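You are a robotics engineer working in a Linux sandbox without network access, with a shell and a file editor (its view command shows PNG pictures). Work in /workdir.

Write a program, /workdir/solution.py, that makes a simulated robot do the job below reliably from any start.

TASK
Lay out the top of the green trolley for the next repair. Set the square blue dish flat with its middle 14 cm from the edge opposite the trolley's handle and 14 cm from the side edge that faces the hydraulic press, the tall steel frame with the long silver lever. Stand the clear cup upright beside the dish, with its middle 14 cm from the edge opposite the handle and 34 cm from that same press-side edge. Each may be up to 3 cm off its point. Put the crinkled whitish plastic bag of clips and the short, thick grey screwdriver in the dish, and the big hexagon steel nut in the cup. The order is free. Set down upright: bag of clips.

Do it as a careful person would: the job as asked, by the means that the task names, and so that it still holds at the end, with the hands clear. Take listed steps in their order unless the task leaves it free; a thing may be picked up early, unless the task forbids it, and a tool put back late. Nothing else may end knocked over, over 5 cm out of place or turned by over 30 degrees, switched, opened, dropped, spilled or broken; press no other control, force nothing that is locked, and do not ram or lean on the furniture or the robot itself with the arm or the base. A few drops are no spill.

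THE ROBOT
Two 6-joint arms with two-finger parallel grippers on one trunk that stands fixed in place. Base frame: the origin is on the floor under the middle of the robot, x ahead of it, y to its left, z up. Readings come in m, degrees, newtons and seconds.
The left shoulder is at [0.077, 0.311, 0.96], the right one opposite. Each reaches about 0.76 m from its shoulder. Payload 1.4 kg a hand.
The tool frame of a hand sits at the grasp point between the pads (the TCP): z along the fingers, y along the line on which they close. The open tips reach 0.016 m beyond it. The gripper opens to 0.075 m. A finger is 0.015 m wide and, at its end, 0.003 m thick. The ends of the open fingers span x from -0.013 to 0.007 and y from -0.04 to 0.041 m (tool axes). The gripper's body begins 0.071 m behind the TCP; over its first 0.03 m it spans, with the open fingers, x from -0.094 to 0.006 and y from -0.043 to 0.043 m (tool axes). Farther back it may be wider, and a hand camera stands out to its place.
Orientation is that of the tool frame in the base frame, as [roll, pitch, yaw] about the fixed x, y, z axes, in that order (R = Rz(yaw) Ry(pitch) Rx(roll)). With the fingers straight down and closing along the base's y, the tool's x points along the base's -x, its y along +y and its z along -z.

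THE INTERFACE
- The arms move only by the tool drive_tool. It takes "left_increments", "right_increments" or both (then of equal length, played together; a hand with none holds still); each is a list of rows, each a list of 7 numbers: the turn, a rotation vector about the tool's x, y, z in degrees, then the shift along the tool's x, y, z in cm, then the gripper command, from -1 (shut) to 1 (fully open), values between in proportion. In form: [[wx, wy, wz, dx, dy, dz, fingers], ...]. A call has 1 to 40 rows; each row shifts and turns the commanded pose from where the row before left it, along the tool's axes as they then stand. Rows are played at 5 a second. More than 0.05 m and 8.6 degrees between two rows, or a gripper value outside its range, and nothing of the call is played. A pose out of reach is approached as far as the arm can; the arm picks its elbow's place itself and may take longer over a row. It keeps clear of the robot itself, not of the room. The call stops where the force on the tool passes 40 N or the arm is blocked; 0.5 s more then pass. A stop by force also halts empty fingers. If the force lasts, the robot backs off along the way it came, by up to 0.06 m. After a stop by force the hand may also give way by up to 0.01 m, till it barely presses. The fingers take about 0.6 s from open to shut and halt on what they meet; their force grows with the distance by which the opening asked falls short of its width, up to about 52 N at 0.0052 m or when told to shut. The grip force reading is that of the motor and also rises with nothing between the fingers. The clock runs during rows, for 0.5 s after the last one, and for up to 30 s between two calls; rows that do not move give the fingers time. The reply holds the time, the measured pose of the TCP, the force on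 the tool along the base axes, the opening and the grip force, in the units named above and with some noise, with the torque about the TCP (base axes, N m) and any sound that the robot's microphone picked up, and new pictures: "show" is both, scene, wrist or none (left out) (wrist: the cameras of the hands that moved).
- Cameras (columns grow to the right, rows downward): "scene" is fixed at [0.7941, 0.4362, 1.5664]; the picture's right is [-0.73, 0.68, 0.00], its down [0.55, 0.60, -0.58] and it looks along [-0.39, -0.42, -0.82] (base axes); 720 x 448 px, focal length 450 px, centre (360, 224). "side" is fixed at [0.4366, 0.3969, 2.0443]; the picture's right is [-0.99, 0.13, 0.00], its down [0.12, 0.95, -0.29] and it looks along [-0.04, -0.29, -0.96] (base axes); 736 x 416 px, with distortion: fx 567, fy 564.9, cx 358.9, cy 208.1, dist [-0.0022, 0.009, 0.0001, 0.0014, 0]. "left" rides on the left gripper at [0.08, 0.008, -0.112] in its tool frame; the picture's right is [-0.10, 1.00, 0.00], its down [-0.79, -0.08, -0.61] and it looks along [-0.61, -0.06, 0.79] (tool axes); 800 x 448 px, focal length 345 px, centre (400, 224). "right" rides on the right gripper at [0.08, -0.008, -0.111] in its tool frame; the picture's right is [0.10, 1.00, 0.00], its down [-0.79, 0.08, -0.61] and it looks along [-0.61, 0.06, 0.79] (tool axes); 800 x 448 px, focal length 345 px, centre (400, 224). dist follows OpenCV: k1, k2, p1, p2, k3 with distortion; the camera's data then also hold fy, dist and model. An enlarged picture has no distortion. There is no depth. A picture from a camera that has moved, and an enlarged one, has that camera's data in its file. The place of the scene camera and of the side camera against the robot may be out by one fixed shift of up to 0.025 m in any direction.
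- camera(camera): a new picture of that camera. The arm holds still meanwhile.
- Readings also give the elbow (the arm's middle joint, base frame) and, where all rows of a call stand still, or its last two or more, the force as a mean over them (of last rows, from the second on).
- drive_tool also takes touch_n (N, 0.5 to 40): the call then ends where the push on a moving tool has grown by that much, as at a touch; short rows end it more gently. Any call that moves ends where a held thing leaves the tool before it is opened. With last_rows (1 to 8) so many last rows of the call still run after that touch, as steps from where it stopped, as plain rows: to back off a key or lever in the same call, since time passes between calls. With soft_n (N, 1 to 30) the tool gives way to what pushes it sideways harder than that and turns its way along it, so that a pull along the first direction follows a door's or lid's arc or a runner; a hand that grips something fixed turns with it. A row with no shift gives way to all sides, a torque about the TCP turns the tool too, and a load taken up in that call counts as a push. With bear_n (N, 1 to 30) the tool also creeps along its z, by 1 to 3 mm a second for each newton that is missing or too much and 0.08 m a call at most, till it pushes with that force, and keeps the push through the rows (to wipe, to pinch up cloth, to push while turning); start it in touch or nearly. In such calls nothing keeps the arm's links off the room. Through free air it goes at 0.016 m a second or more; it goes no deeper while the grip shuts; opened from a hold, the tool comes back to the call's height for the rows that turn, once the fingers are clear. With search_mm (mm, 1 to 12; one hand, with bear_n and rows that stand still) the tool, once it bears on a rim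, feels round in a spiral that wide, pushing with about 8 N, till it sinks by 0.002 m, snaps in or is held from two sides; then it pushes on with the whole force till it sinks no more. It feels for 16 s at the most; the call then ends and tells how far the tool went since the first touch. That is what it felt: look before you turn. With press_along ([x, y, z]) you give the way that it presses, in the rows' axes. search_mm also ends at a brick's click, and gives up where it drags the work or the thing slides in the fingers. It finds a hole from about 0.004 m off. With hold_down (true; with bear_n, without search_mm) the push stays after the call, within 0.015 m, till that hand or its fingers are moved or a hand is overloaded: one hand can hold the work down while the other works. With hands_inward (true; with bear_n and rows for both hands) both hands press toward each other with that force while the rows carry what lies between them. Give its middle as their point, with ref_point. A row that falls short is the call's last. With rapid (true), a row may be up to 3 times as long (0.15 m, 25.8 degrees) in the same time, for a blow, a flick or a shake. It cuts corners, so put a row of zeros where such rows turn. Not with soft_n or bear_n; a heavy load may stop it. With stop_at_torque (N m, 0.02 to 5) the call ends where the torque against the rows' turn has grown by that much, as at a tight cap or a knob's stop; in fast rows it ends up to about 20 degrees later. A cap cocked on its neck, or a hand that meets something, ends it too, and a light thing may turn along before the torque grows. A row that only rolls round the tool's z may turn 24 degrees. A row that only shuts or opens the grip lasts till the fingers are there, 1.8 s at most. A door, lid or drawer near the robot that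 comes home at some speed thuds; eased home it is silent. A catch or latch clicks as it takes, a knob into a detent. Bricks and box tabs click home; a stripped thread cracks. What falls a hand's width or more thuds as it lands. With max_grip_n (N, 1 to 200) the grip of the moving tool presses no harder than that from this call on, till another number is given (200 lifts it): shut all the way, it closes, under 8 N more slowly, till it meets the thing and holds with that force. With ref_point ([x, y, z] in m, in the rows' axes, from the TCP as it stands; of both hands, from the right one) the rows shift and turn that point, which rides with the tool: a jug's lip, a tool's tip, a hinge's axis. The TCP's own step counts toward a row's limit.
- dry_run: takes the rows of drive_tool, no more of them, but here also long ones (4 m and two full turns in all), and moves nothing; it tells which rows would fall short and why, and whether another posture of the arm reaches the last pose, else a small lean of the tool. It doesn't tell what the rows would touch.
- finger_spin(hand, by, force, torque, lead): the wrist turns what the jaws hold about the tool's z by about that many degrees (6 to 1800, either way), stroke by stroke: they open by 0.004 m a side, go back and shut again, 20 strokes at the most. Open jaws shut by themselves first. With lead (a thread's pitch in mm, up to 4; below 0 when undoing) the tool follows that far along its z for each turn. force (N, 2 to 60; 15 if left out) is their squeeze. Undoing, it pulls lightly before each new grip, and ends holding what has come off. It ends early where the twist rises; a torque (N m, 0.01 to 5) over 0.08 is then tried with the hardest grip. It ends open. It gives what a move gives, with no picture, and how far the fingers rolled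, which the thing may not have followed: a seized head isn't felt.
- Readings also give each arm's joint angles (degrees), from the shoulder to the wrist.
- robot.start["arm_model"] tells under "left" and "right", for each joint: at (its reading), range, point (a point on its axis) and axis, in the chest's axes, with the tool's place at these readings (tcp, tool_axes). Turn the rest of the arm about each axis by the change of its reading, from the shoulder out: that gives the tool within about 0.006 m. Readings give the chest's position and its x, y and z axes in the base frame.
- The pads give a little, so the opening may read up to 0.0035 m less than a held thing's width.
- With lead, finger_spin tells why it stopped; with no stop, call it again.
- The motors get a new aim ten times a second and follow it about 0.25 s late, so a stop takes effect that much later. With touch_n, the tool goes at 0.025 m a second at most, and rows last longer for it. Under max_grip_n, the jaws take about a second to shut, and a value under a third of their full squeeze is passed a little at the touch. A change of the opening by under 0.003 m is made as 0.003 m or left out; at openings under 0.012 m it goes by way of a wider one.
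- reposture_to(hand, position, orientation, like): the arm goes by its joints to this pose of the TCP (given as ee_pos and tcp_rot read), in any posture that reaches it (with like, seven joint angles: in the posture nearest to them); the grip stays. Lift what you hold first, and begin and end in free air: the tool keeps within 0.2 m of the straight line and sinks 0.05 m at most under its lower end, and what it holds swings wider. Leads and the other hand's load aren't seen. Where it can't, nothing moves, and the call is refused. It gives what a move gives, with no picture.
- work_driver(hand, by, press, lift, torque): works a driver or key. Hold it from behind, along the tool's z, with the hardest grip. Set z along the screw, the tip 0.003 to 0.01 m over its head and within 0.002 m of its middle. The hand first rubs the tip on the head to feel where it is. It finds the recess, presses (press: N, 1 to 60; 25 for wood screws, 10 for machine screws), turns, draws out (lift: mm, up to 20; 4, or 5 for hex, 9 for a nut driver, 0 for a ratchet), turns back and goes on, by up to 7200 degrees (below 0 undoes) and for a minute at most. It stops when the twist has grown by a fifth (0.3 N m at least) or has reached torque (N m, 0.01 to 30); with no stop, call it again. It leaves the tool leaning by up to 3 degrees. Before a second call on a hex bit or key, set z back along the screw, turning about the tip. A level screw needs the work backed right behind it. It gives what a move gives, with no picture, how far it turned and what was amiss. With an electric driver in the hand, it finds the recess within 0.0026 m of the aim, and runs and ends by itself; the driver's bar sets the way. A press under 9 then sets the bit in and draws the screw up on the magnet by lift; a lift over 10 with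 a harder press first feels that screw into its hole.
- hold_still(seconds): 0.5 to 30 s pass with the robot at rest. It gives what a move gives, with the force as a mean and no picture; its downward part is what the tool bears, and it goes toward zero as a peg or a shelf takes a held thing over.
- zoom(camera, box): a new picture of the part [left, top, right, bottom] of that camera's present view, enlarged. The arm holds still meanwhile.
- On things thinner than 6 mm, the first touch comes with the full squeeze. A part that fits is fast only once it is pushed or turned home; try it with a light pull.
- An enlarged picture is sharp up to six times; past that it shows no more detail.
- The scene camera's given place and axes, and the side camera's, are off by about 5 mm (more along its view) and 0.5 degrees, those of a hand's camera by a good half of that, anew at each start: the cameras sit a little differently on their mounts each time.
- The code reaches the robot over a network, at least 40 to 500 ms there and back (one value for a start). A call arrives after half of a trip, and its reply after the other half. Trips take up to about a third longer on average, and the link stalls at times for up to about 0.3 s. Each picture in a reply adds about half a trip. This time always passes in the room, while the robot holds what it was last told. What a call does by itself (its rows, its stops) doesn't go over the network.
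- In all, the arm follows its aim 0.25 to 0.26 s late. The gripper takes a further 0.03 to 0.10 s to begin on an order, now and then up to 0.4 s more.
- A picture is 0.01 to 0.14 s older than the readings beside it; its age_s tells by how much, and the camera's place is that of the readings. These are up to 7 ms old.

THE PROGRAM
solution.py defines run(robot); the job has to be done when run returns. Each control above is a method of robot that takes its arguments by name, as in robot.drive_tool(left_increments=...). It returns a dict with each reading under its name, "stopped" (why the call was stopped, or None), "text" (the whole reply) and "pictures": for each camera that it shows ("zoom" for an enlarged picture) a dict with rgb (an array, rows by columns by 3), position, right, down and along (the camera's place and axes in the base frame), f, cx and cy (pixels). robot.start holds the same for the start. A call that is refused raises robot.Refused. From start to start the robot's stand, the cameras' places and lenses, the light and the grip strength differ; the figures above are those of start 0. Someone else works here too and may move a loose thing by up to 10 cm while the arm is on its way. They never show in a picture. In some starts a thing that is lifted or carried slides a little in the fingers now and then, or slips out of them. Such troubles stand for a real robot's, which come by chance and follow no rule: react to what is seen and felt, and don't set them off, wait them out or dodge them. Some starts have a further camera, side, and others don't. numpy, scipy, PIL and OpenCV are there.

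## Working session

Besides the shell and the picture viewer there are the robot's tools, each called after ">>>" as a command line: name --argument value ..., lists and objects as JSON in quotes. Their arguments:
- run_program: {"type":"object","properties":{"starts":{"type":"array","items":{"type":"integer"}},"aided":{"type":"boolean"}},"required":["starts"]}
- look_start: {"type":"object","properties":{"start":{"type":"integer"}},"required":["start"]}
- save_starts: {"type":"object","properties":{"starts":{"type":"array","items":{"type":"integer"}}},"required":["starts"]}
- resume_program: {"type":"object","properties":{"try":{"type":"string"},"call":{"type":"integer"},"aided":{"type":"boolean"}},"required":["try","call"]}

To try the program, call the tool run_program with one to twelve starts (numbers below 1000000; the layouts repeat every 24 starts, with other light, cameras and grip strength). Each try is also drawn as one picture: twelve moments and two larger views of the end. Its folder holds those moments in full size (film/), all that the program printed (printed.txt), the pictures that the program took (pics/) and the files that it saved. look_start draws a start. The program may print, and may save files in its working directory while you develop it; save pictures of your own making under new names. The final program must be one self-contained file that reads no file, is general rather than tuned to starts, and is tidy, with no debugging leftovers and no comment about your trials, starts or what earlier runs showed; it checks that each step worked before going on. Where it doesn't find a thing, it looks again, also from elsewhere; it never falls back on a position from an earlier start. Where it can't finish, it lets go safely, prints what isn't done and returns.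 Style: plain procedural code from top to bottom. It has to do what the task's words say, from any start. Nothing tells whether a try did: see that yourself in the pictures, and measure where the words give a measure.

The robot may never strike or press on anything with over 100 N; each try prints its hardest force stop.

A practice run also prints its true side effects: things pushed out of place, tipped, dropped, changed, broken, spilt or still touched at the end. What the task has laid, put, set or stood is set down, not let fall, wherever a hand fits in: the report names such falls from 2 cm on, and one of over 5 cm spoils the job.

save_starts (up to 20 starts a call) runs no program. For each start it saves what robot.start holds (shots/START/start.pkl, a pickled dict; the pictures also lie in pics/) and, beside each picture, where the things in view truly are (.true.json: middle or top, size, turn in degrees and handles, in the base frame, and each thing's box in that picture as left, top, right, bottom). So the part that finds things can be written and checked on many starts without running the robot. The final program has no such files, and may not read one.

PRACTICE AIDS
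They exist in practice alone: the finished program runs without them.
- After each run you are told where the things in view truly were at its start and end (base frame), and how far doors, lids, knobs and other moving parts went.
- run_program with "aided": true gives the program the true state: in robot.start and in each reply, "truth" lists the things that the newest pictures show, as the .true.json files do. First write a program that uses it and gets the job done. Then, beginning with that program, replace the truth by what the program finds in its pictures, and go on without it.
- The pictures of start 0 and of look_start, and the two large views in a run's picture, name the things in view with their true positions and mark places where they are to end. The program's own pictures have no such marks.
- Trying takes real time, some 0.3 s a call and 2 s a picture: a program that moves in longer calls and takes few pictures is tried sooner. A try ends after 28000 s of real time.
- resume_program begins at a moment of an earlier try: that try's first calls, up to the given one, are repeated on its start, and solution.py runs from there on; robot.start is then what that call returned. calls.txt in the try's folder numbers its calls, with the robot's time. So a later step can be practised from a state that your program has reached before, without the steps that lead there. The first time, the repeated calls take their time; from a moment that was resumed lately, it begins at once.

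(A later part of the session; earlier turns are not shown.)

```bash
cd /workdir; mkdir -p dev; cat > dev/mont.py <<'E'
import pickle,sys,cv2,numpy as np
cam=sys.argv[1]; ids=eval(sys.argv[2]); out=sys.argv[3]
ims=[]
for i in ids:
    s=pickle.load(open(f'/workdir/shots/{i}/start.pkl','rb'))
    p=s['pictures'].get(cam)
    im=np.zeros((400,640,3),np.uint8)
    if p is not None:
        r=p['rgb']; k=min(640/r.shape[1],400/r.shape[0]); r=cv2.resize(r,None,fx=k,fy=k,interpolation=cv2.INTER_AREA)
        im[:r.shape[0],:r.shape[1]]=r[:400,:640]
    cv2.putText(im,str(i),(5,30),0,1,(255,0,255),2)
    ims.append(im)
while len(ims)%3: ims.append(ims[0]*0)
cv2.imwrite(out,np.vstack([np.hstack(ims[i:i+3]) for i in range(0,len(ims),3)])[...,::-1])
E
python3 dev/mont.py scene "range(12)" dev/m1.png; python3 dev/mont.py scene "range(12,24)" dev/m2.png
```

```text
(no output)
```

View /workdir/dev/m1.png

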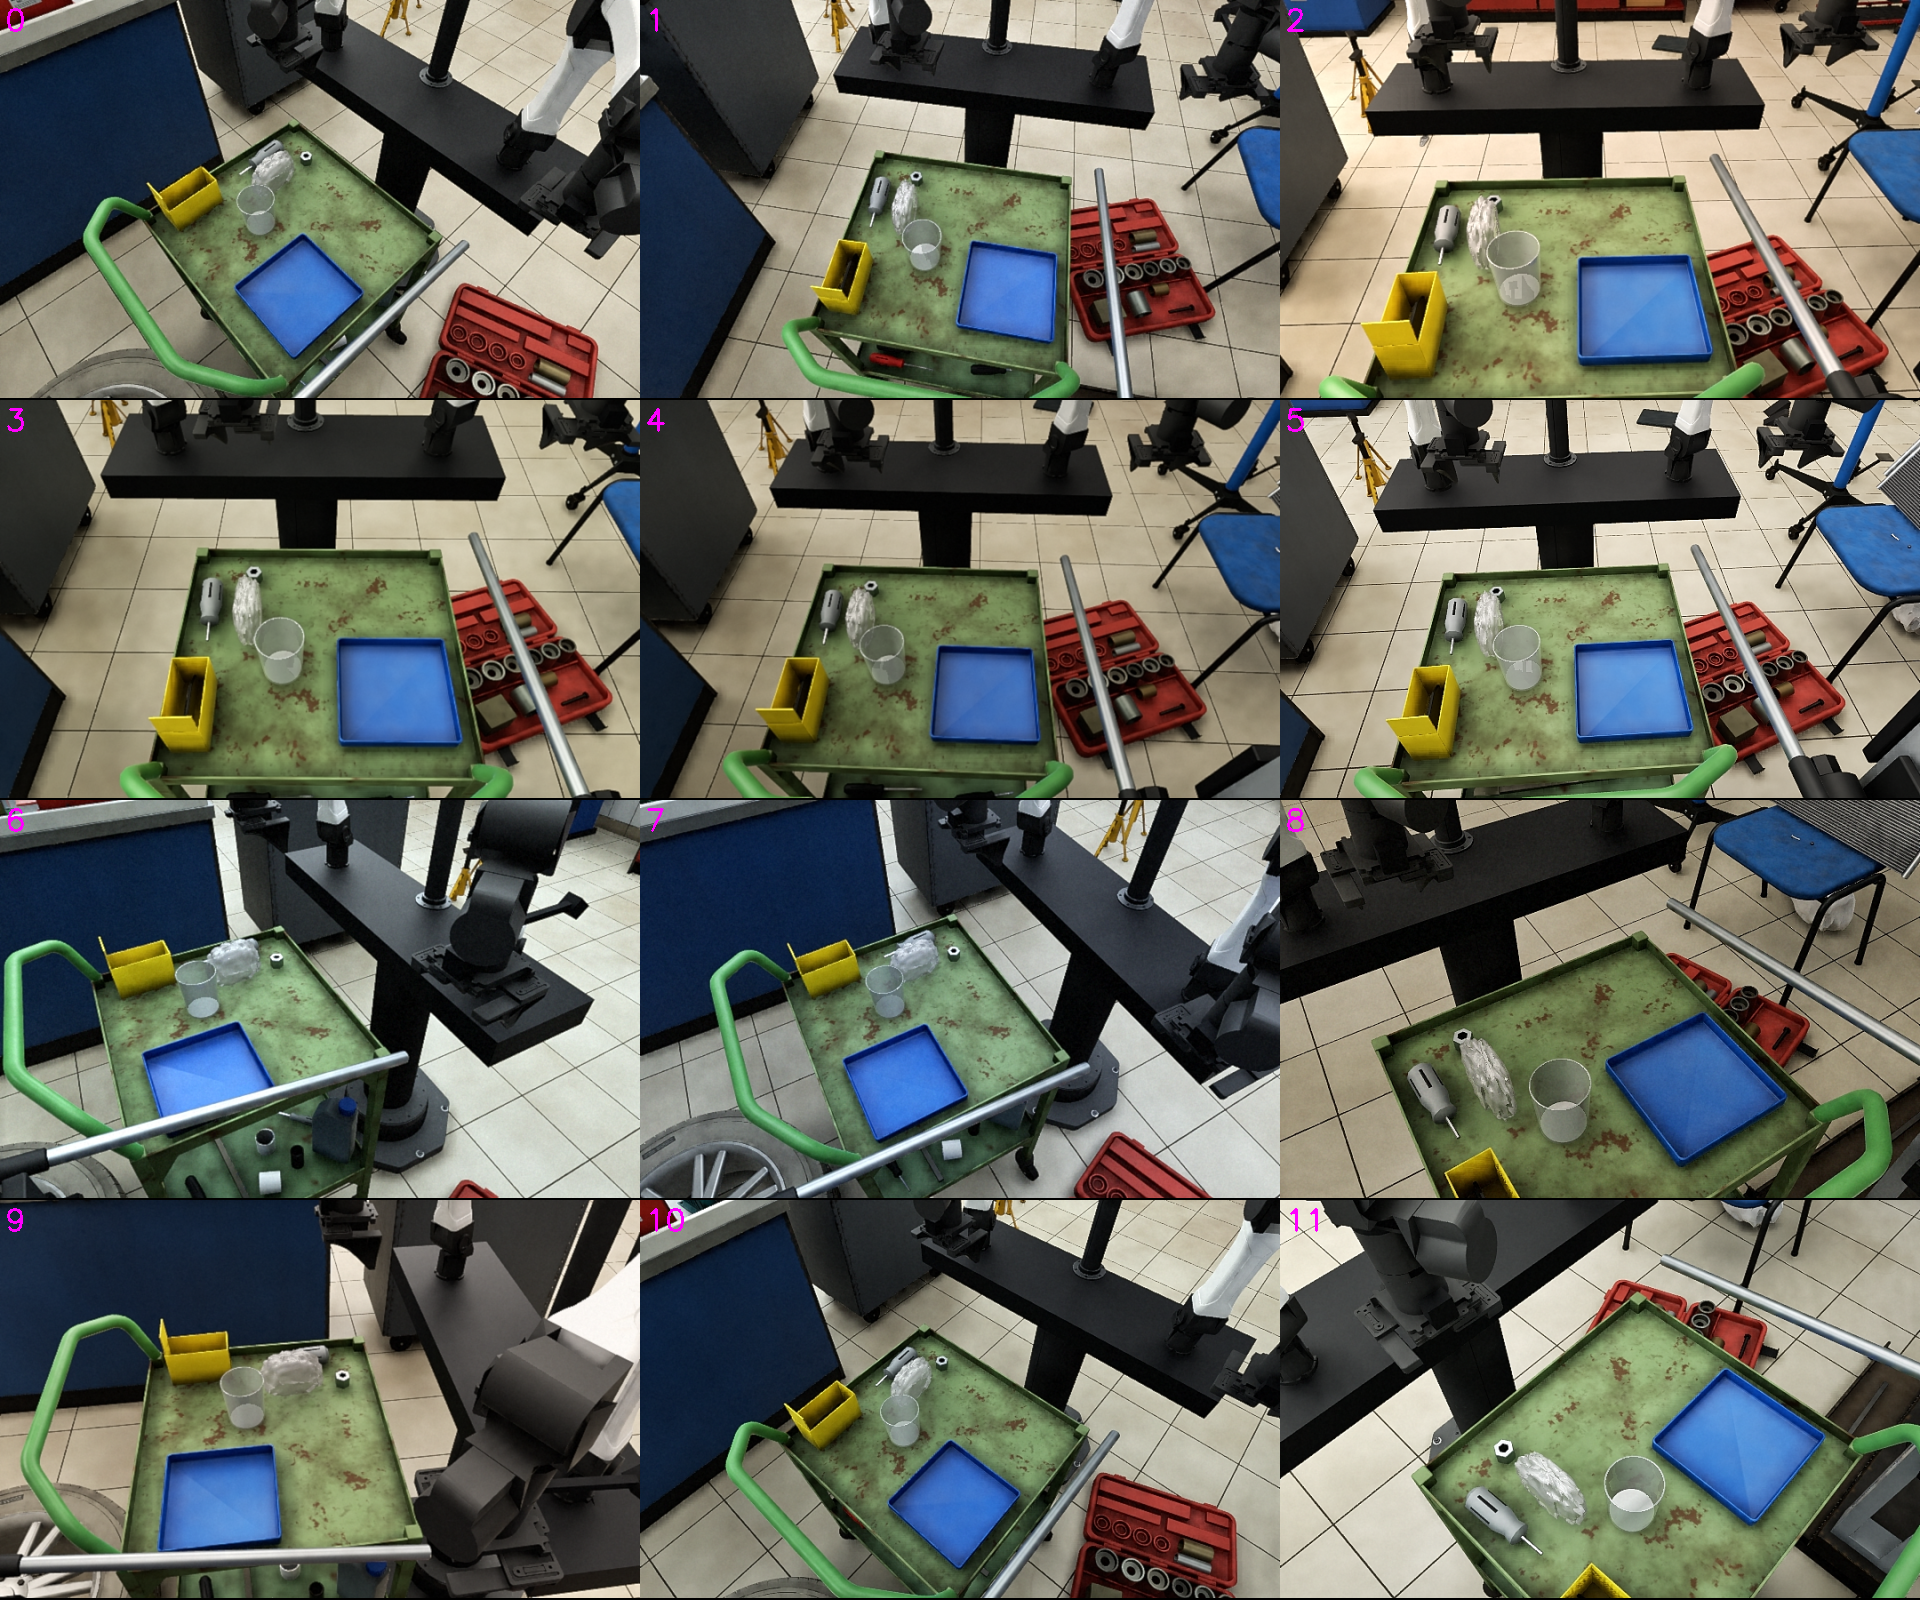

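```bash
cd /workdir; python3 dev/mont.py side "range(12,24)" dev/m2.png;python3 dev/mont.py right "range(0,6)" dev/m3.png; python3 -c "
import json,pickle,glob
for i in range(40):
    s=pickle.load(open(f'shots/{i}/start.pkl','rb'))
    P=s['pictures']
    print(i,P['scene']['rgb'].shape,'dist' in P['scene'],(P['side']['position'],P['side']['f'],P['side']['rgb'].shape,'dist' in P['side']) if 'side' in P else None,P['left']['f'],P['left']['rgb'].shape,'dist' in P['left'])
"
```

```text
0 (448, 720, 3) False (array([0.4366, 0.3969, 2.0443]), 567.0, (416, 736, 3), True) 345.4 (448, 800, 3) False
1 (448, 720, 3) False (array([0.4863, 0.3803, 1.6847]), 505.9, (416, 736, 3), True) 345.4 (448, 800, 3) False
2 (448, 720, 3) False (array([0.2252, 0.3036, 1.6667]), 567.0, (416, 736, 3), True) 345.4 (448, 800, 3) False
3 (448, 720, 3) False (array([0.3743, 0.284 , 1.7096]), 556.8, (416, 736, 3), True) 345.4 (448, 800, 3) False
4 (448, 720, 3) False (array([ 0.619 , -0.0409,  2.0614]), 567.0, (416, 736, 3), True) 345.4 (448, 800, 3) False
5 (448, 720, 3) False (array([0.4693, 0.1156, 1.7148]), 481.9, (416, 736, 3), True) 345.4 (448, 800, 3) False
6 (448, 720, 3) False (array([0.1811, 0.2033, 1.689 ]), 409.6, (416, 736, 3), True) 345.4 (448, 800, 3) False
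7 (448, 720, 3) False (array([0.3851, 0.3748, 2.0397]), 567.0, (416, 736, 3), True) 345.4 (448, 800, 3) False
8 (448, 720, 3) False (array([0.5213, 0.3108, 1.6809]), 431.0, (416, 736, 3), True) 345.4 (448, 800, 3) False
9 (448, 720, 3) False (array([0.8388, 0.3059, 1.9798]), 511.9, (416, 736, 3), True) 345.4 (448, 800, 3) False
10 (448, 720, 3) False (array([0.3049, 0.3391, 1.6752]), 567.0, (416, 736, 3), True) 345.4 (448, 800, 3) False
11 (448, 720, 3) False (array([0.5569, 0.2012, 1.6934]), 403.3, (416, 736, 3), True) 345.4 (448, 800, 3) False
12 (448, 720, 3) False (array([0.2566, 0.1258, 1.7001]), 526.9, (416, 736, 3), True) 345.4 (448, 800, 3) False
13 (448, 720, 3) False (array([ 0.6664, -0.0079,  2.0365]), 562.5, (416, 736, 3), True) 345.4 (448, 800, 3) False
14 (448, 720, 3) False (array([0.3943, 0.2768, 1.7057]), 567.0, (416, 736, 3), True) 345.4 (448, 800, 3) False
15 (448, 720, 3) False (array([0.4917, 0.1298, 1.7131]), 432.6, (416, 736, 3), True) 345.4 (448, 800, 3) False
16 (448, 720, 3) False (array([0.2381, 0.3386, 1.6613]), 567.0, (416, 736, 3), True) 345.4 (448, 800, 3) False
17 (448, 720, 3) False (array([0.5419, 0.0906, 1.7083]), 423.5, (416, 736, 3), True) 345.4 (448, 800, 3) False
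18 (448, 720, 3) False (array([0.4919, 0.2426, 2.0545]), 567.0, (416, 736, 3), True) 345.4 (448, 800, 3) False
19 (448, 720, 3) False (array([0.4633, 0.2611, 1.6944]), 456.6, (416, 736, 3), True) 345.4 (448, 800, 3) False
20 (448, 720, 3) False (array([0.5331, 0.2075, 2.0558]), 567.0, (416, 736, 3), True) 345.4 (448, 800, 3) False
21 (448, 720, 3) False (array([0.6089, 0.1255, 2.0495]), 524.9, (416, 736, 3), True) 345.4 (448, 800, 3) False
22 (448, 720, 3) False (array([0.592 , 0.2981, 2.0342]), 567.0, (416, 736, 3), True) 345.4 (448, 800, 3) False
23 (448, 720, 3) False (array([0.2902, 0.2869, 1.6843]), 567.0, (416, 736, 3), True) 345.4 (448, 800, 3) False
24 (448, 720, 3) False (array([0.4725, 0.2739, 2.0648]), 567.0, (416, 736, 3), True) 345.4 (448, 800, 3) False
25 (448, 720, 3) False (array([0.2035, 0.2411, 1.6806]), 567.0, (416, 736, 3), True) 345.4 (448, 800, 3) False
26 (448, 720, 3) False (array([0.6681, 0.0661, 1.6756]), 422.6, (416, 736, 3), True) 345.4 (448, 800, 3) False
27 (448, 720, 3) False (array([0.1923, 0.3722, 1.6583]), 567.0, (416, 736, 3), True) 345.4 (448, 800, 3) False
28 (448, 720, 3) False (array([ 0.6125, -0.0045,  1.7101]), 471.3, (416, 736, 3), True) 345.4 (448, 800, 3) False
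29 (448, 720, 3) False (array([0.2563, 0.3539, 1.6589]), 567.0, (416, 736, 3), True) 345.4 (448, 800, 3) False
30 (448, 720, 3) False (array([0.4448, 0.343 , 1.6945]), 482.1, (416, 736, 3), True) 345.4 (448, 800, 3) False
31 (448, 720, 3) False (array([0.3861, 0.1702, 1.7194]), 567.0, (416, 736, 3), True) 345.4 (448, 800, 3) False
32 (448, 720, 3) False (array([0.3453, 0.2559, 1.6981]), 567.0, (416, 736, 3), True) 345.4 (448, 800, 3) False
33 (448, 720, 3) False (array([0.4413, 0.2869, 1.7079]), 466.9, (416, 736, 3), True) 345.4 (448, 800, 3) False
34 (448, 720, 3) False (array([0.6751, 0.0678, 1.6996]), 425.8, (416, 736, 3), True) 345.4 (448, 800, 3) False
35 (448, 720, 3) False (array([0.407 , 0.2345, 1.7013]), 534.0, (416, 736, 3), True) 345.4 (448, 800, 3) False
36 (448, 720, 3) False (array([0.423 , 0.3434, 1.6889]), 556.6, (416, 736, 3), True) 345.4 (448, 800, 3) False
37 (448, 720, 3) False (array([0.5316, 0.2418, 1.6969]), 415.1, (416, 736, 3), True) 345.4 (448, 800, 3) False
38 (448, 720, 3) False (array([0.5699, 0.1315, 1.721 ]), 411.4, (416, 736, 3), True) 345.4 (448, 800, 3) False
39 (448, 720, 3) False (array([0.5868, 0.1771, 1.6953]), 386.3, (416, 736, 3), True) 345.4 (448, 800, 3) False
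```

View /workdir/dev/m2.png

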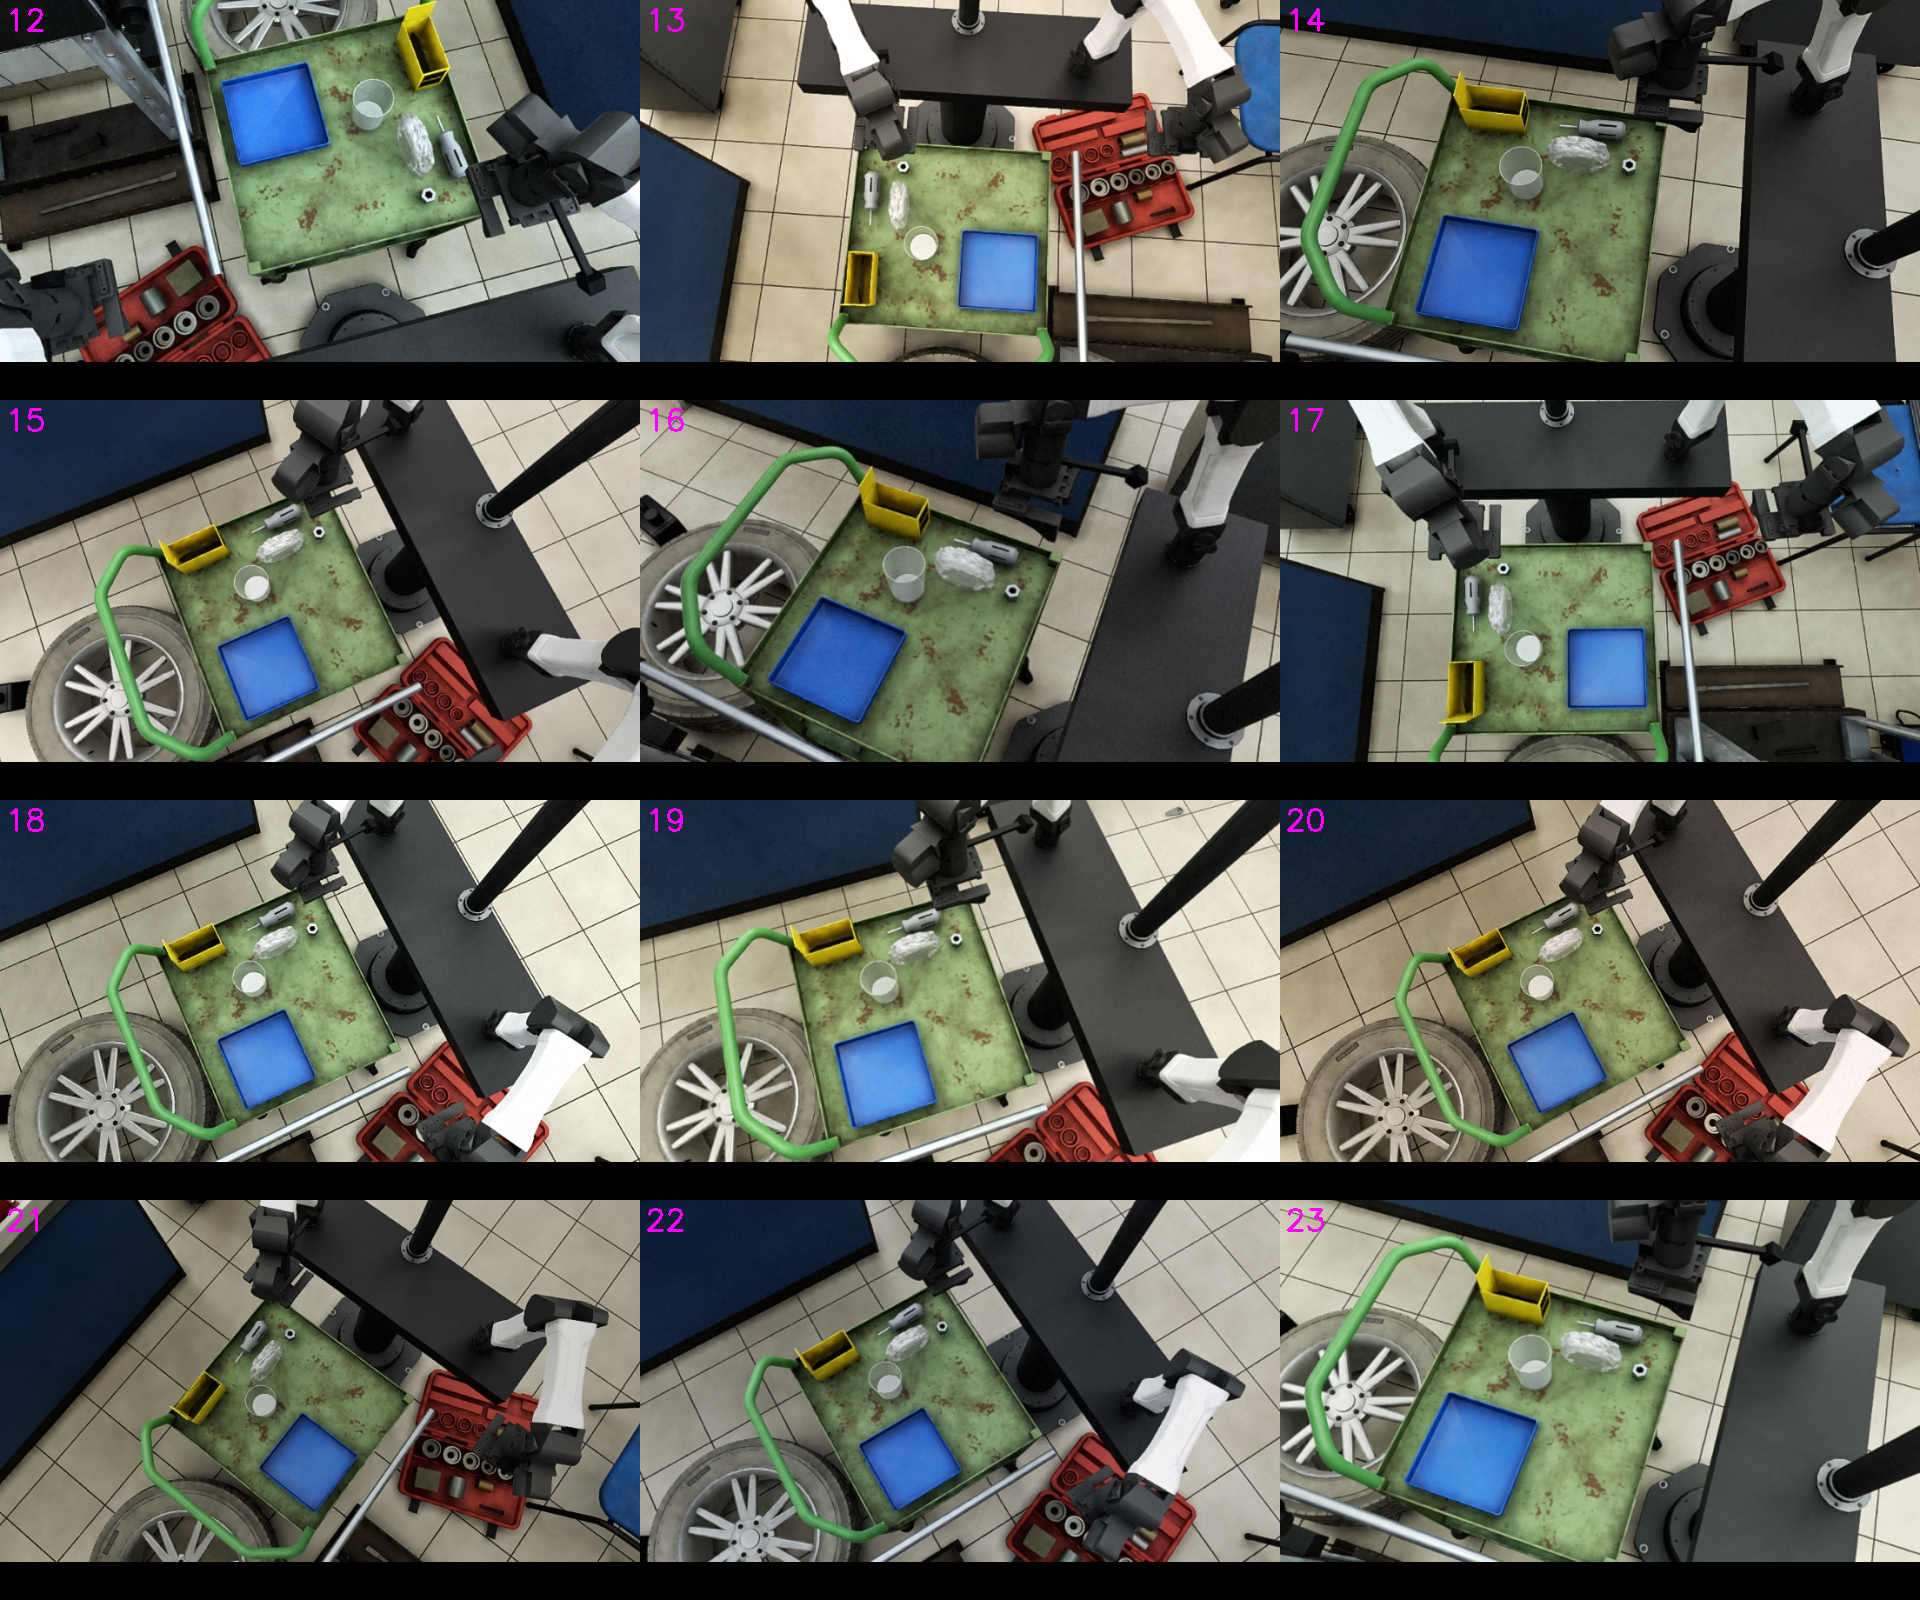

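View /workdir/dev/m3.png

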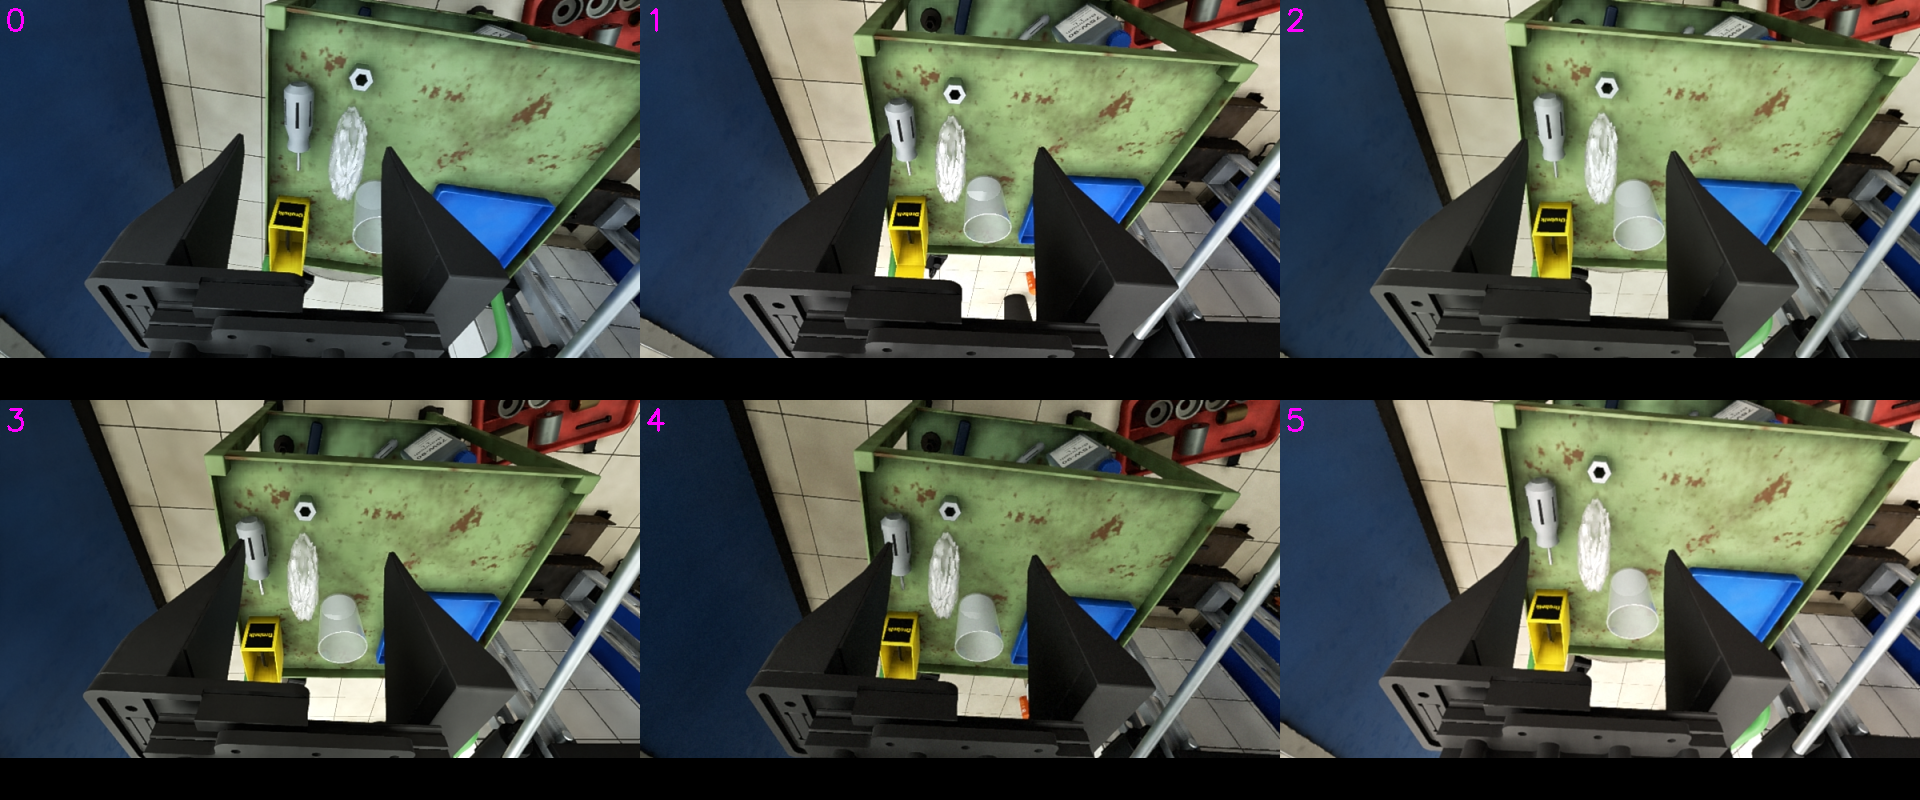

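```bash
cd /workdir; cat > solution.py <<'E'
import numpy as np, pickle, time
from scipy.spatial.transform import Rotation as Ro
def pose(r,h):
    return np.array(r[h+'_ee_pos']),Ro.from_euler('xyz',r[h+'_tcp_rot'],degrees=True).as_matrix()
def rows_to(p0,R0,p1,R1,g,step=0.03,ang=7):
    rv=Ro.from_matrix(R0.T@R1).as_rotvec()
    n=int(max(1,np.ceil(np.linalg.norm(p1-p0)/step),np.ceil(np.degrees(np.linalg.norm(rv))/ang)))
    out=[]
    for i in range(n):
        R=R0@Ro.from_rotvec(rv*i/n).as_matrix()
        out.append([*np.degrees(rv/n),*(R.T@(p1-p0)/n*100),g])
    return [[float(x) for x in r] for r in out]
def proj(c,P):
    d=np.array(P)-c['position']
    return c['cx']+c['f']*d@c['right']/(d@c['along']),c['cy']+c['f']*d@c['down']/(d@c['along']),d@c['along']
def zoom(robot,cam,P,size):
    c=robot.start['pictures'][cam]
    u,v,z=proj(c,P); s=c['f']*size/z/2
    H,W=c['rgb'].shape[:2]
    box=[max(0,u-s*W/H),max(0,v-s),min(W,u+s*W/H),min(H,v+s)]
    r=robot.zoom(camera=cam,box=[int(b) for b in box])
    print('zoom',cam,box,r['text'],{k:(v if k!='rgb' else v.shape) for k,v in r['pictures']['zoom'].items()})
    return r
DOWN=np.diag([-1.,1,-1])
def run(robot):
    s=robot.start
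    print(s.keys())
    zoom(robot,'scene',[0.515,0.035,0.75],0.65)
    zoom(robot,'side',[0.515,0.035,0.75],0.65)
    zoom(robot,'scene',[0.47,-0.09,0.77],0.26)
    zoom(robot,'side',[0.47,-0.09,0.77],0.26)
    p,R=pose(s,'right')
    r=robot.drive_tool(right_increments=[[0,0,0,0,0,0,1]]*2); print(r['text'])
    r=robot.drive_tool(right_increments=[[0,0,0,0,0,0,1]]*2); print(r['text'])
    p1=np.array([0.45,0.0,0.98])
    for yaw,g in((0,1),(0,-0.2),(90,-0.2),(60,-1)):
        R1=Ro.from_euler('z',yaw,degrees=True).as_matrix()@DOWN
        rows=rows_to(p,R,p1,R1,g)
        print(robot.dry_run(right_increments=rows)['text'])
        r=robot.drive_tool(right_increments=rows,show='wrist'); print(yaw,g,r['text'])
        r=robot.hold_still(seconds=1); print(r['text'])
        p,R=p1,R1
        zoom(robot,'scene',p1+[0.02,0,0.06],0.26)
    print(r.keys())
E
```

```text
(no output)
```

>>> run_program --starts '[2]' --aided true

```text
start 2: the program ran to its end; ended at 20 s after 22 calls; force stops 0; side effects: none; picture: runs/003_start2/film.png
truly, at the start (base frame, m): weight tray middle [0.6, 0.12, 0.737], turned 0.0 degrees; tool trolley top tray top [0.515, -0.015, 0.725], turned 0.0 degrees; bag of clips middle [0.449, -0.151, 0.778], turned 90.0 degrees; weight tray top [0.6, 0.12, 0.728], turned 0.0 degrees; mixing cup middle [0.55, -0.08, 0.775], turned 0.0 degrees; nut middle [0.34, -0.15, 0.738], turned 0.0 degrees; stubby screwdriver middle [0.432, -0.228, 0.743], turned 4.0 degrees; hydraulic press pump lever middle [0.656, 0.302, 0.87], turned to -0.0 degrees (shut 0.0, open 20.0); open carton middle [0.645, -0.225, 0.792], turned 2.0 degrees
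truly, at the end (base frame, m): weight tray middle [0.6, 0.12, 0.737], turned 0.0 degrees; tool trolley top tray top [0.515, -0.015, 0.725], turned 0.0 degrees; bag of clips middle [0.449, -0.151, 0.778], turned 90.0 degrees; weight tray top [0.6, 0.12, 0.728], turned 0.0 degrees; mixing cup middle [0.55, -0.08, 0.775], turned 0.0 degrees; nut middle [0.34, -0.15, 0.738], turned 0.0 degrees; stubby screwdriver middle [0.432, -0.228, 0.743], turned 4.0 degrees; open carton middle [0.645, -0.225, 0.792], turned 2.0 degrees; worn brake pad middle [0.645, -0.229, 0.751], turned 2.0 degrees; hydraulic press pump lever middle [0.656, 0.302, 0.87], turned to -0.0 degrees (shut 0.0, open 20.0)
truly, parts that move: hydraulic press pump lever turns from 0 (shut) to 20 (open) degrees: -0 at the start, -0 to -0 on the way, -0 at the end
'age_s': 0.097, 'rgb': (448, 720, 3)}
every row is in reach
60 -1 clock: 17.6
left_ee_pos: [0.2767, 0.4418, 1.0141]
left_tcp_rot: [179.3, -0.1, -179.8]
left_contact_force: [0.0, -0.7, 0.0]
left_wrist_torque: [0.0, 0.03, -0.01]
left_finger_gap: 0.0751
left_grip_force: 0.0
left_joint angles: [-28.2, 5.6, 0.0, 90.9, 83.2, 90.6, -28.0]
left_elbow: [0.1002, 0.322, 1.2229]
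right_ee_pos: [0.3588, -0.0914, 0.9992]
right_tcp_rot: [-179.8, 0.9, -119.4]
right_contact_force: [-2.4, -1.5, -1.4]
right_wrist_torque: [0.0, 0.03, 0.07]
right_finger_gap: 0.0
right_grip_force: 40.4
right_joint angles: [37.5, 30.5, 0.0, 61.1, 87.5, 89.8, -23.0]
right_elbow: [0.1819, -0.2061, 1.1869]
right joints allow a turn about the tool's z of: [10.0, -90.0]
chest position: [-0.0002, 0.0001, 0.9598]
chest axes: [[1.0, 0.0, 0.0], [0.0, 1.0, 0.0], [0.0, 0.0, 1.0]]
clock: 19.3
left_ee_pos: [0.2767, 0.4418, 1.0141]
left_tcp_rot: [179.3, -0.1, -179.8]
left_contact_force: [0.3, 0.0, 0.0]
left_mean force: [0.05, 0.35, 0.2]
left_wrist_torque: [-0.01, 0.03, 0.0]
left_finger_gap: 0.0751
left_grip_force: 0.0
left_joint angles: [-28.2, 5.6, 0.0, 90.9, 83.2, 90.6, -28.0]
left_elbow: [0.1002, 0.322, 1.2229]
right_ee_pos: [0.3588, -0.0914, 0.9992]
right_tcp_rot: [-179.8, 0.8, -119.4]
right_contact_force: [-3.7, -2.0, -1.5]
right_mean force: [-3.22, -2.02, -1.41]
right_wrist_torque: [0.02, 0.02, 0.04]
right_finger_gap: 0.0
right_grip_force: 40.7
right_joint angles: [37.5, 30.6, 0.0, 61.1, 87.5, 89.8, -23.0]
right_elbow: [0.1819, -0.2061, 1.1869]
chest position: [-0.0002, 0.0001, 0.9598]
chest axes: [[1.0, 0.0, 0.0], [0.0, 1.0, 0.0], [0.0, 0.0, 1.0]]
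zoom scene [np.float64(138.8117853183912), np.float64(18.945868613477884), np.float64(469.2548065246391), np.float64(224.55485958625434)] 2.17 times; it has an f, cx and cy of its own {'position': array([1.0754, 0.0536, 1.3819]), 'right': array([0.0284, 0.9996, 0.    ]), 'down': array([ 0.6461, -0.0183, -0.763 ]), 'along': array([-0.7627,  0.0216, -0.6464]), 'f': 1172.2, 'cx': 482.9, 'cy': 448.0, 'age_s': 0.094, 'rgb': (448, 720, 3)}
dict_keys(['stopped', 'text', 'clock', 'left_ee_pos', 'left_tcp_rot', 'left_contact_force', 'left_mean force', 'left_wrist_torque', 'left_finger_gap', 'left_grip_force', 'left_joint angles', 'left_elbow', 'right_ee_pos', 'right_tcp_rot', 'right_contact_force', 'right_mean force', 'right_wrist_torque', 'right_finger_gap', 'right_grip_force', 'right_joint angles', 'right_elbow', 'chest position', 'chest axes', 'truth', 'pictures'])
```

```bash
cd /workdir; ls runs/003_start2 runs/003_start2/pics; cat runs/003_start2/calls.txt; grep -v "^left_\|^chest\|elbow\|wrist_torque" runs/003_start2/printed.txt | cut -c1-330 | head -90
```

```text
runs/003_start2:
calls.txt
film
film.png
pics
printed.txt
solution.py

runs/003_start2/pics:
000_left.json
000_left.png
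000_right.json
000_right.png
000_scene.json
000_scene.png
000_side.json
000_side.png
001_zoom.json
001_zoom.png
002_zoom.json
002_zoom.png
003_zoom.json
003_zoom.png
004_zoom.json
004_zoom.png
008_right.json
008_right.png
011_zoom.json
011_zoom.png
013_right.json
013_right.png
015_zoom.json
015_zoom.png
017_right.json
017_right.png
020_zoom.json
020_zoom.png
022_right.json
022_right.png
025_zoom.json
025_zoom.png
1 0.1 s zoom
2 0.4 s zoom
3 0.7 s zoom
4 0.9 s zoom
5 2.1 s drive_tool
6 3.1 s drive_tool
7 3.3 s dry_run
8 4.8 s drive_tool
9 6.5 s hold_still
10 6.7 s zoom
11 7.0 s dry_run
12 8.2 s drive_tool
13 10.0 s hold_still
14 10.2 s zoom
15 10.4 s dry_run
16 13.7 s drive_tool
17 15.4 s hold_still
18 15.6 s zoom
19 15.9 s dry_run
20 17.6 s drive_tool
21 19.3 s hold_still
22 19.5 s zoom
zoom scene [np.float64(0.7662150898790969), np.float64(92.00766428237964), np.float64(674.7087944699466), 448] 1.07 times; it has an f, cx and cy of its own {'position': array([1.0754, 0.0536, 1.3819]), 'right': array([0.0284, 0.9996, 0.    ]), 'down': array([ 0.6461, -0.0183, -0.763 ]), 'along': array([-0.7627,  0.0216, -0.6464
zoom side [0, np.float64(76.75246816526072), np.float64(613.9756638158915), 416] 1.20 times; it has an f, cx and cy of its own {'position': array([0.2252, 0.3036, 1.6667]), 'right': array([-0.8857, -0.4642,  0.    ]), 'down': array([-0.4109,  0.784 , -0.4653]), 'along': array([ 0.216 , -0.4121, -0.8852]), 'f': 680.4, 'cx': 431.5
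zoom scene [np.float64(126.73332145590203), np.float64(191.41313054941418), np.float64(390.41065612099385), np.float64(355.47902767436017)] 2.73 times; it has an f, cx and cy of its own {'position': array([1.0754, 0.0536, 1.3819]), 'right': array([0.0284, 0.9996, 0.    ]), 'down': array([ 0.6461, -0.0183, -0.763 ]), 'along': arr
zoom side [np.float64(210.4614237446599), np.float64(139.56786960485837), np.float64(468.99643956781176), np.float64(285.6963568092485)] 2.84 times; it has an f, cx and cy of its own {'position': array([0.2252, 0.3036, 1.6667]), 'right': array([-0.8857, -0.4642,  0.    ]), 'down': array([-0.4109,  0.784 , -0.4653]), 'along': arr
clock: 2.1
right_ee_pos: [0.2874, -0.1674, 1.0161]
right_tcp_rot: [179.6, -0.1, -179.9]
right_contact_force: [0.6, 0.3, -0.4]
right_mean force: [0.07, -0.13, 0.01]
right_finger_gap: 0.0751
right_grip_force: 0.1
right_joint angles: [25.8, 7.0, 0.0, 89.0, 84.0, 89.6, 25.7]
right joints allow a turn about the tool's z of: [90.0, -150.0]
clock: 3.1
right_ee_pos: [0.2874, -0.1674, 1.0161]
right_tcp_rot: [179.6, -0.1, -179.9]
right_contact_force: [-0.2, -0.1, 0.3]
right_mean force: [-0.39, 0.03, 0.06]
right_finger_gap: 0.0751
right_grip_force: 0.1
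right_joint angles: [25.8, 7.0, 0.0, 89.0, 84.0, 89.6, 25.7]
right joints allow a turn about the tool's z of: [90.0, -150.0]
right hand would fall short: row 4, 5, 6, 7, 8 (row 4: joint 4 at its end (1 is at the shoulder); short by 0.01 m and 0.0 degrees; no clear posture reaches the last pose from here; it does with the tool turned by [11.0, -11.0, 0.0] degrees about the base axes)
0 1 clock: 4.8
right_ee_pos: [0.3612, -0.0936, 1.0009]
right_tcp_rot: [179.3, 0.3, -179.8]
right_contact_force: [-5.7, -5.1, -3.5]
right_finger_gap: 0.0751
right_grip_force: 0.0
right_joint angles: [30.7, 30.4, 0.0, 61.1, 87.9, 89.5, 30.5]
right hand out of reach, approached as far as the arm can: row 4 (row 4: joint 4 at its end (1 is at the shoulder); short by 0.011 m and 0.0 degrees)
right joints allow a turn about the tool's z of: [90.0, -10.0]
clock: 6.5
right_ee_pos: [0.3614, -0.0936, 1.0009]
right_tcp_rot: [179.3, 0.3, -179.8]
right_contact_force: [-4.8, -3.5, -2.2]
right_mean force: [-3.94, -2.93, -1.87]
right_finger_gap: 0.0751
right_grip_force: 0.0
right_joint angles: [30.7, 30.4, 0.0, 61.1, 87.9, 89.5, 30.5]
zoom scene [np.float64(138.8117853183912), np.float64(18.945868613477884), np.float64(469.2548065246391), np.float64(224.55485958625434)] 2.17 times; it has an f, cx and cy of its own {'position': array([1.0754, 0.0536, 1.3819]), 'right': array([0.0284, 0.9996, 0.    ]), 'down': array([ 0.6461, -0.0183, -0.763 ]), 'along': array
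every row is in reach
0 -0.2 clock: 8.2
right_ee_pos: [0.3622, -0.0928, 1.0006]
right_tcp_rot: [179.3, 0.6, -179.7]
right_contact_force: [2.6, 1.0, 1.6]
right_mean force: [1.3, 0.48, 1.26]
right_finger_gap: 0.0304
right_grip_force: 0.1
right_joint angles: [30.8, 30.3, 0.0, 61.2, 87.6, 89.7, 30.5]
right joints allow a turn about the tool's z of: [90.0, -10.0]
clock: 10.0
right_ee_pos: [0.3622, -0.0928, 1.0006]
right_tcp_rot: [179.3, 0.6, -179.7]
right_contact_force: [2.1, 0.4, 1.0]
right_mean force: [1.91, 0.59, 1.37]
right_finger_gap: 0.0304
right_grip_force: 0.1
right_joint angles: [30.8, 30.3, 0.0, 61.2, 87.6, 89.7, 30.5]
zoom scene [np.float64(138.8117853183912), np.float64(18.945868613477884), np.float64(469.2548065246391), np.float64(224.55485958625434)] 2.17 times; it has an f, cx and cy of its own {'position': array([1.0754, 0.0536, 1.3819]), 'right': array([0.0284, 0.9996, 0.    ]), 'down': array([ 0.6461, -0.0183, -0.763 ]), 'along': array
every row is in reach
90 -0.2 clock: 13.7
right_ee_pos: [0.3616, -0.0928, 0.995]
right_tcp_rot: [179.6, -0.1, -90.5]
right_contact_force: [0.7, 0.0, -0.5]
right_finger_gap: 0.0304
right_grip_force: 0.0
right_joint angles: [39.7, 28.4, 0.0, 65.5, 86.4, 89.8, -49.8]
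right joints allow a turn about the tool's z of: [40.0, -60.0]
clock: 15.4
right_ee_pos: [0.3616, -0.0928, 0.995]
right_tcp_rot: [179.6, -0.1, -90.5]
right_contact_force: [3.0, 1.0, 0.6]
right_mean force: [3.09, 1.83, 0.9]
right_finger_gap: 0.0304
right_grip_force: 0.1
right_joint angles: [39.7, 28.4, 0.0, 65.5, 86.4, 89.8, -49.8]
zoom scene [np.float64(138.8117853183912), np.float64(18.945868613477884), np.float64(469.2548065246391), np.float64(224.55485958625434)] 2.17 times; it has an f, cx and cy of its own {'position': array([1.0754, 0.0536, 1.3819]), 'right': array([0.0284, 0.9996, 0.    ]), 'down': array([ 0.6461, -0.0183, -0.763 ]), 'along': array
every row is in reach
60 -1 clock: 17.6
right_ee_pos: [0.3588, -0.0914, 0.9992]
right_tcp_rot: [-179.8, 0.9, -119.4]
right_contact_force: [-2.4, -1.5, -1.4]
right_finger_gap: 0.0
right_grip_force: 40.4
right_joint angles: [37.5, 30.5, 0.0, 61.1, 87.5, 89.8, -23.0]
right joints allow a turn about the tool's z of: [10.0, -90.0]
clock: 19.3
right_ee_pos: [0.3588, -0.0914, 0.9992]
right_tcp_rot: [-179.8, 0.8, -119.4]
```

```bash
cd /workdir; cat > dev/tile.py <<'E'
import sys,cv2,numpy as np,os
out=sys.argv[1]; n=int(sys.argv[2]); w=int(sys.argv[3]); ims=[]
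h=int(w*0.6)
for f in sys.argv[4:]:
    r=cv2.imread(f); k=min(w/r.shape[1],h/r.shape[0]); r=cv2.resize(r,None,fx=k,fy=k,interpolation=cv2.INTER_AREA if k<1 else cv2.INTER_CUBIC)
    im=np.zeros((h,w,3),np.uint8); im[:r.shape[0],:r.shape[1]]=r[:h,:w]
    cv2.putText(im,os.path.basename(f)[:-4],(5,18),0,0.6,(255,0,255),2); ims.append(im)
while len(ims)%n: ims.append(ims[0]*0)
cv2.imwrite(out,np.vstack([np.hstack(ims[i:i+n]) for i in range(0,len(ims),n)]))
E
P=runs/003_start2/pics; python3 dev/tile.py dev/t.png 2 800 $P/003_zoom.png $P/004_zoom.png $P/011_zoom.png $P/020_zoom.png $P/025_zoom.png $P/017_right.png
```

```text
(no output)
```

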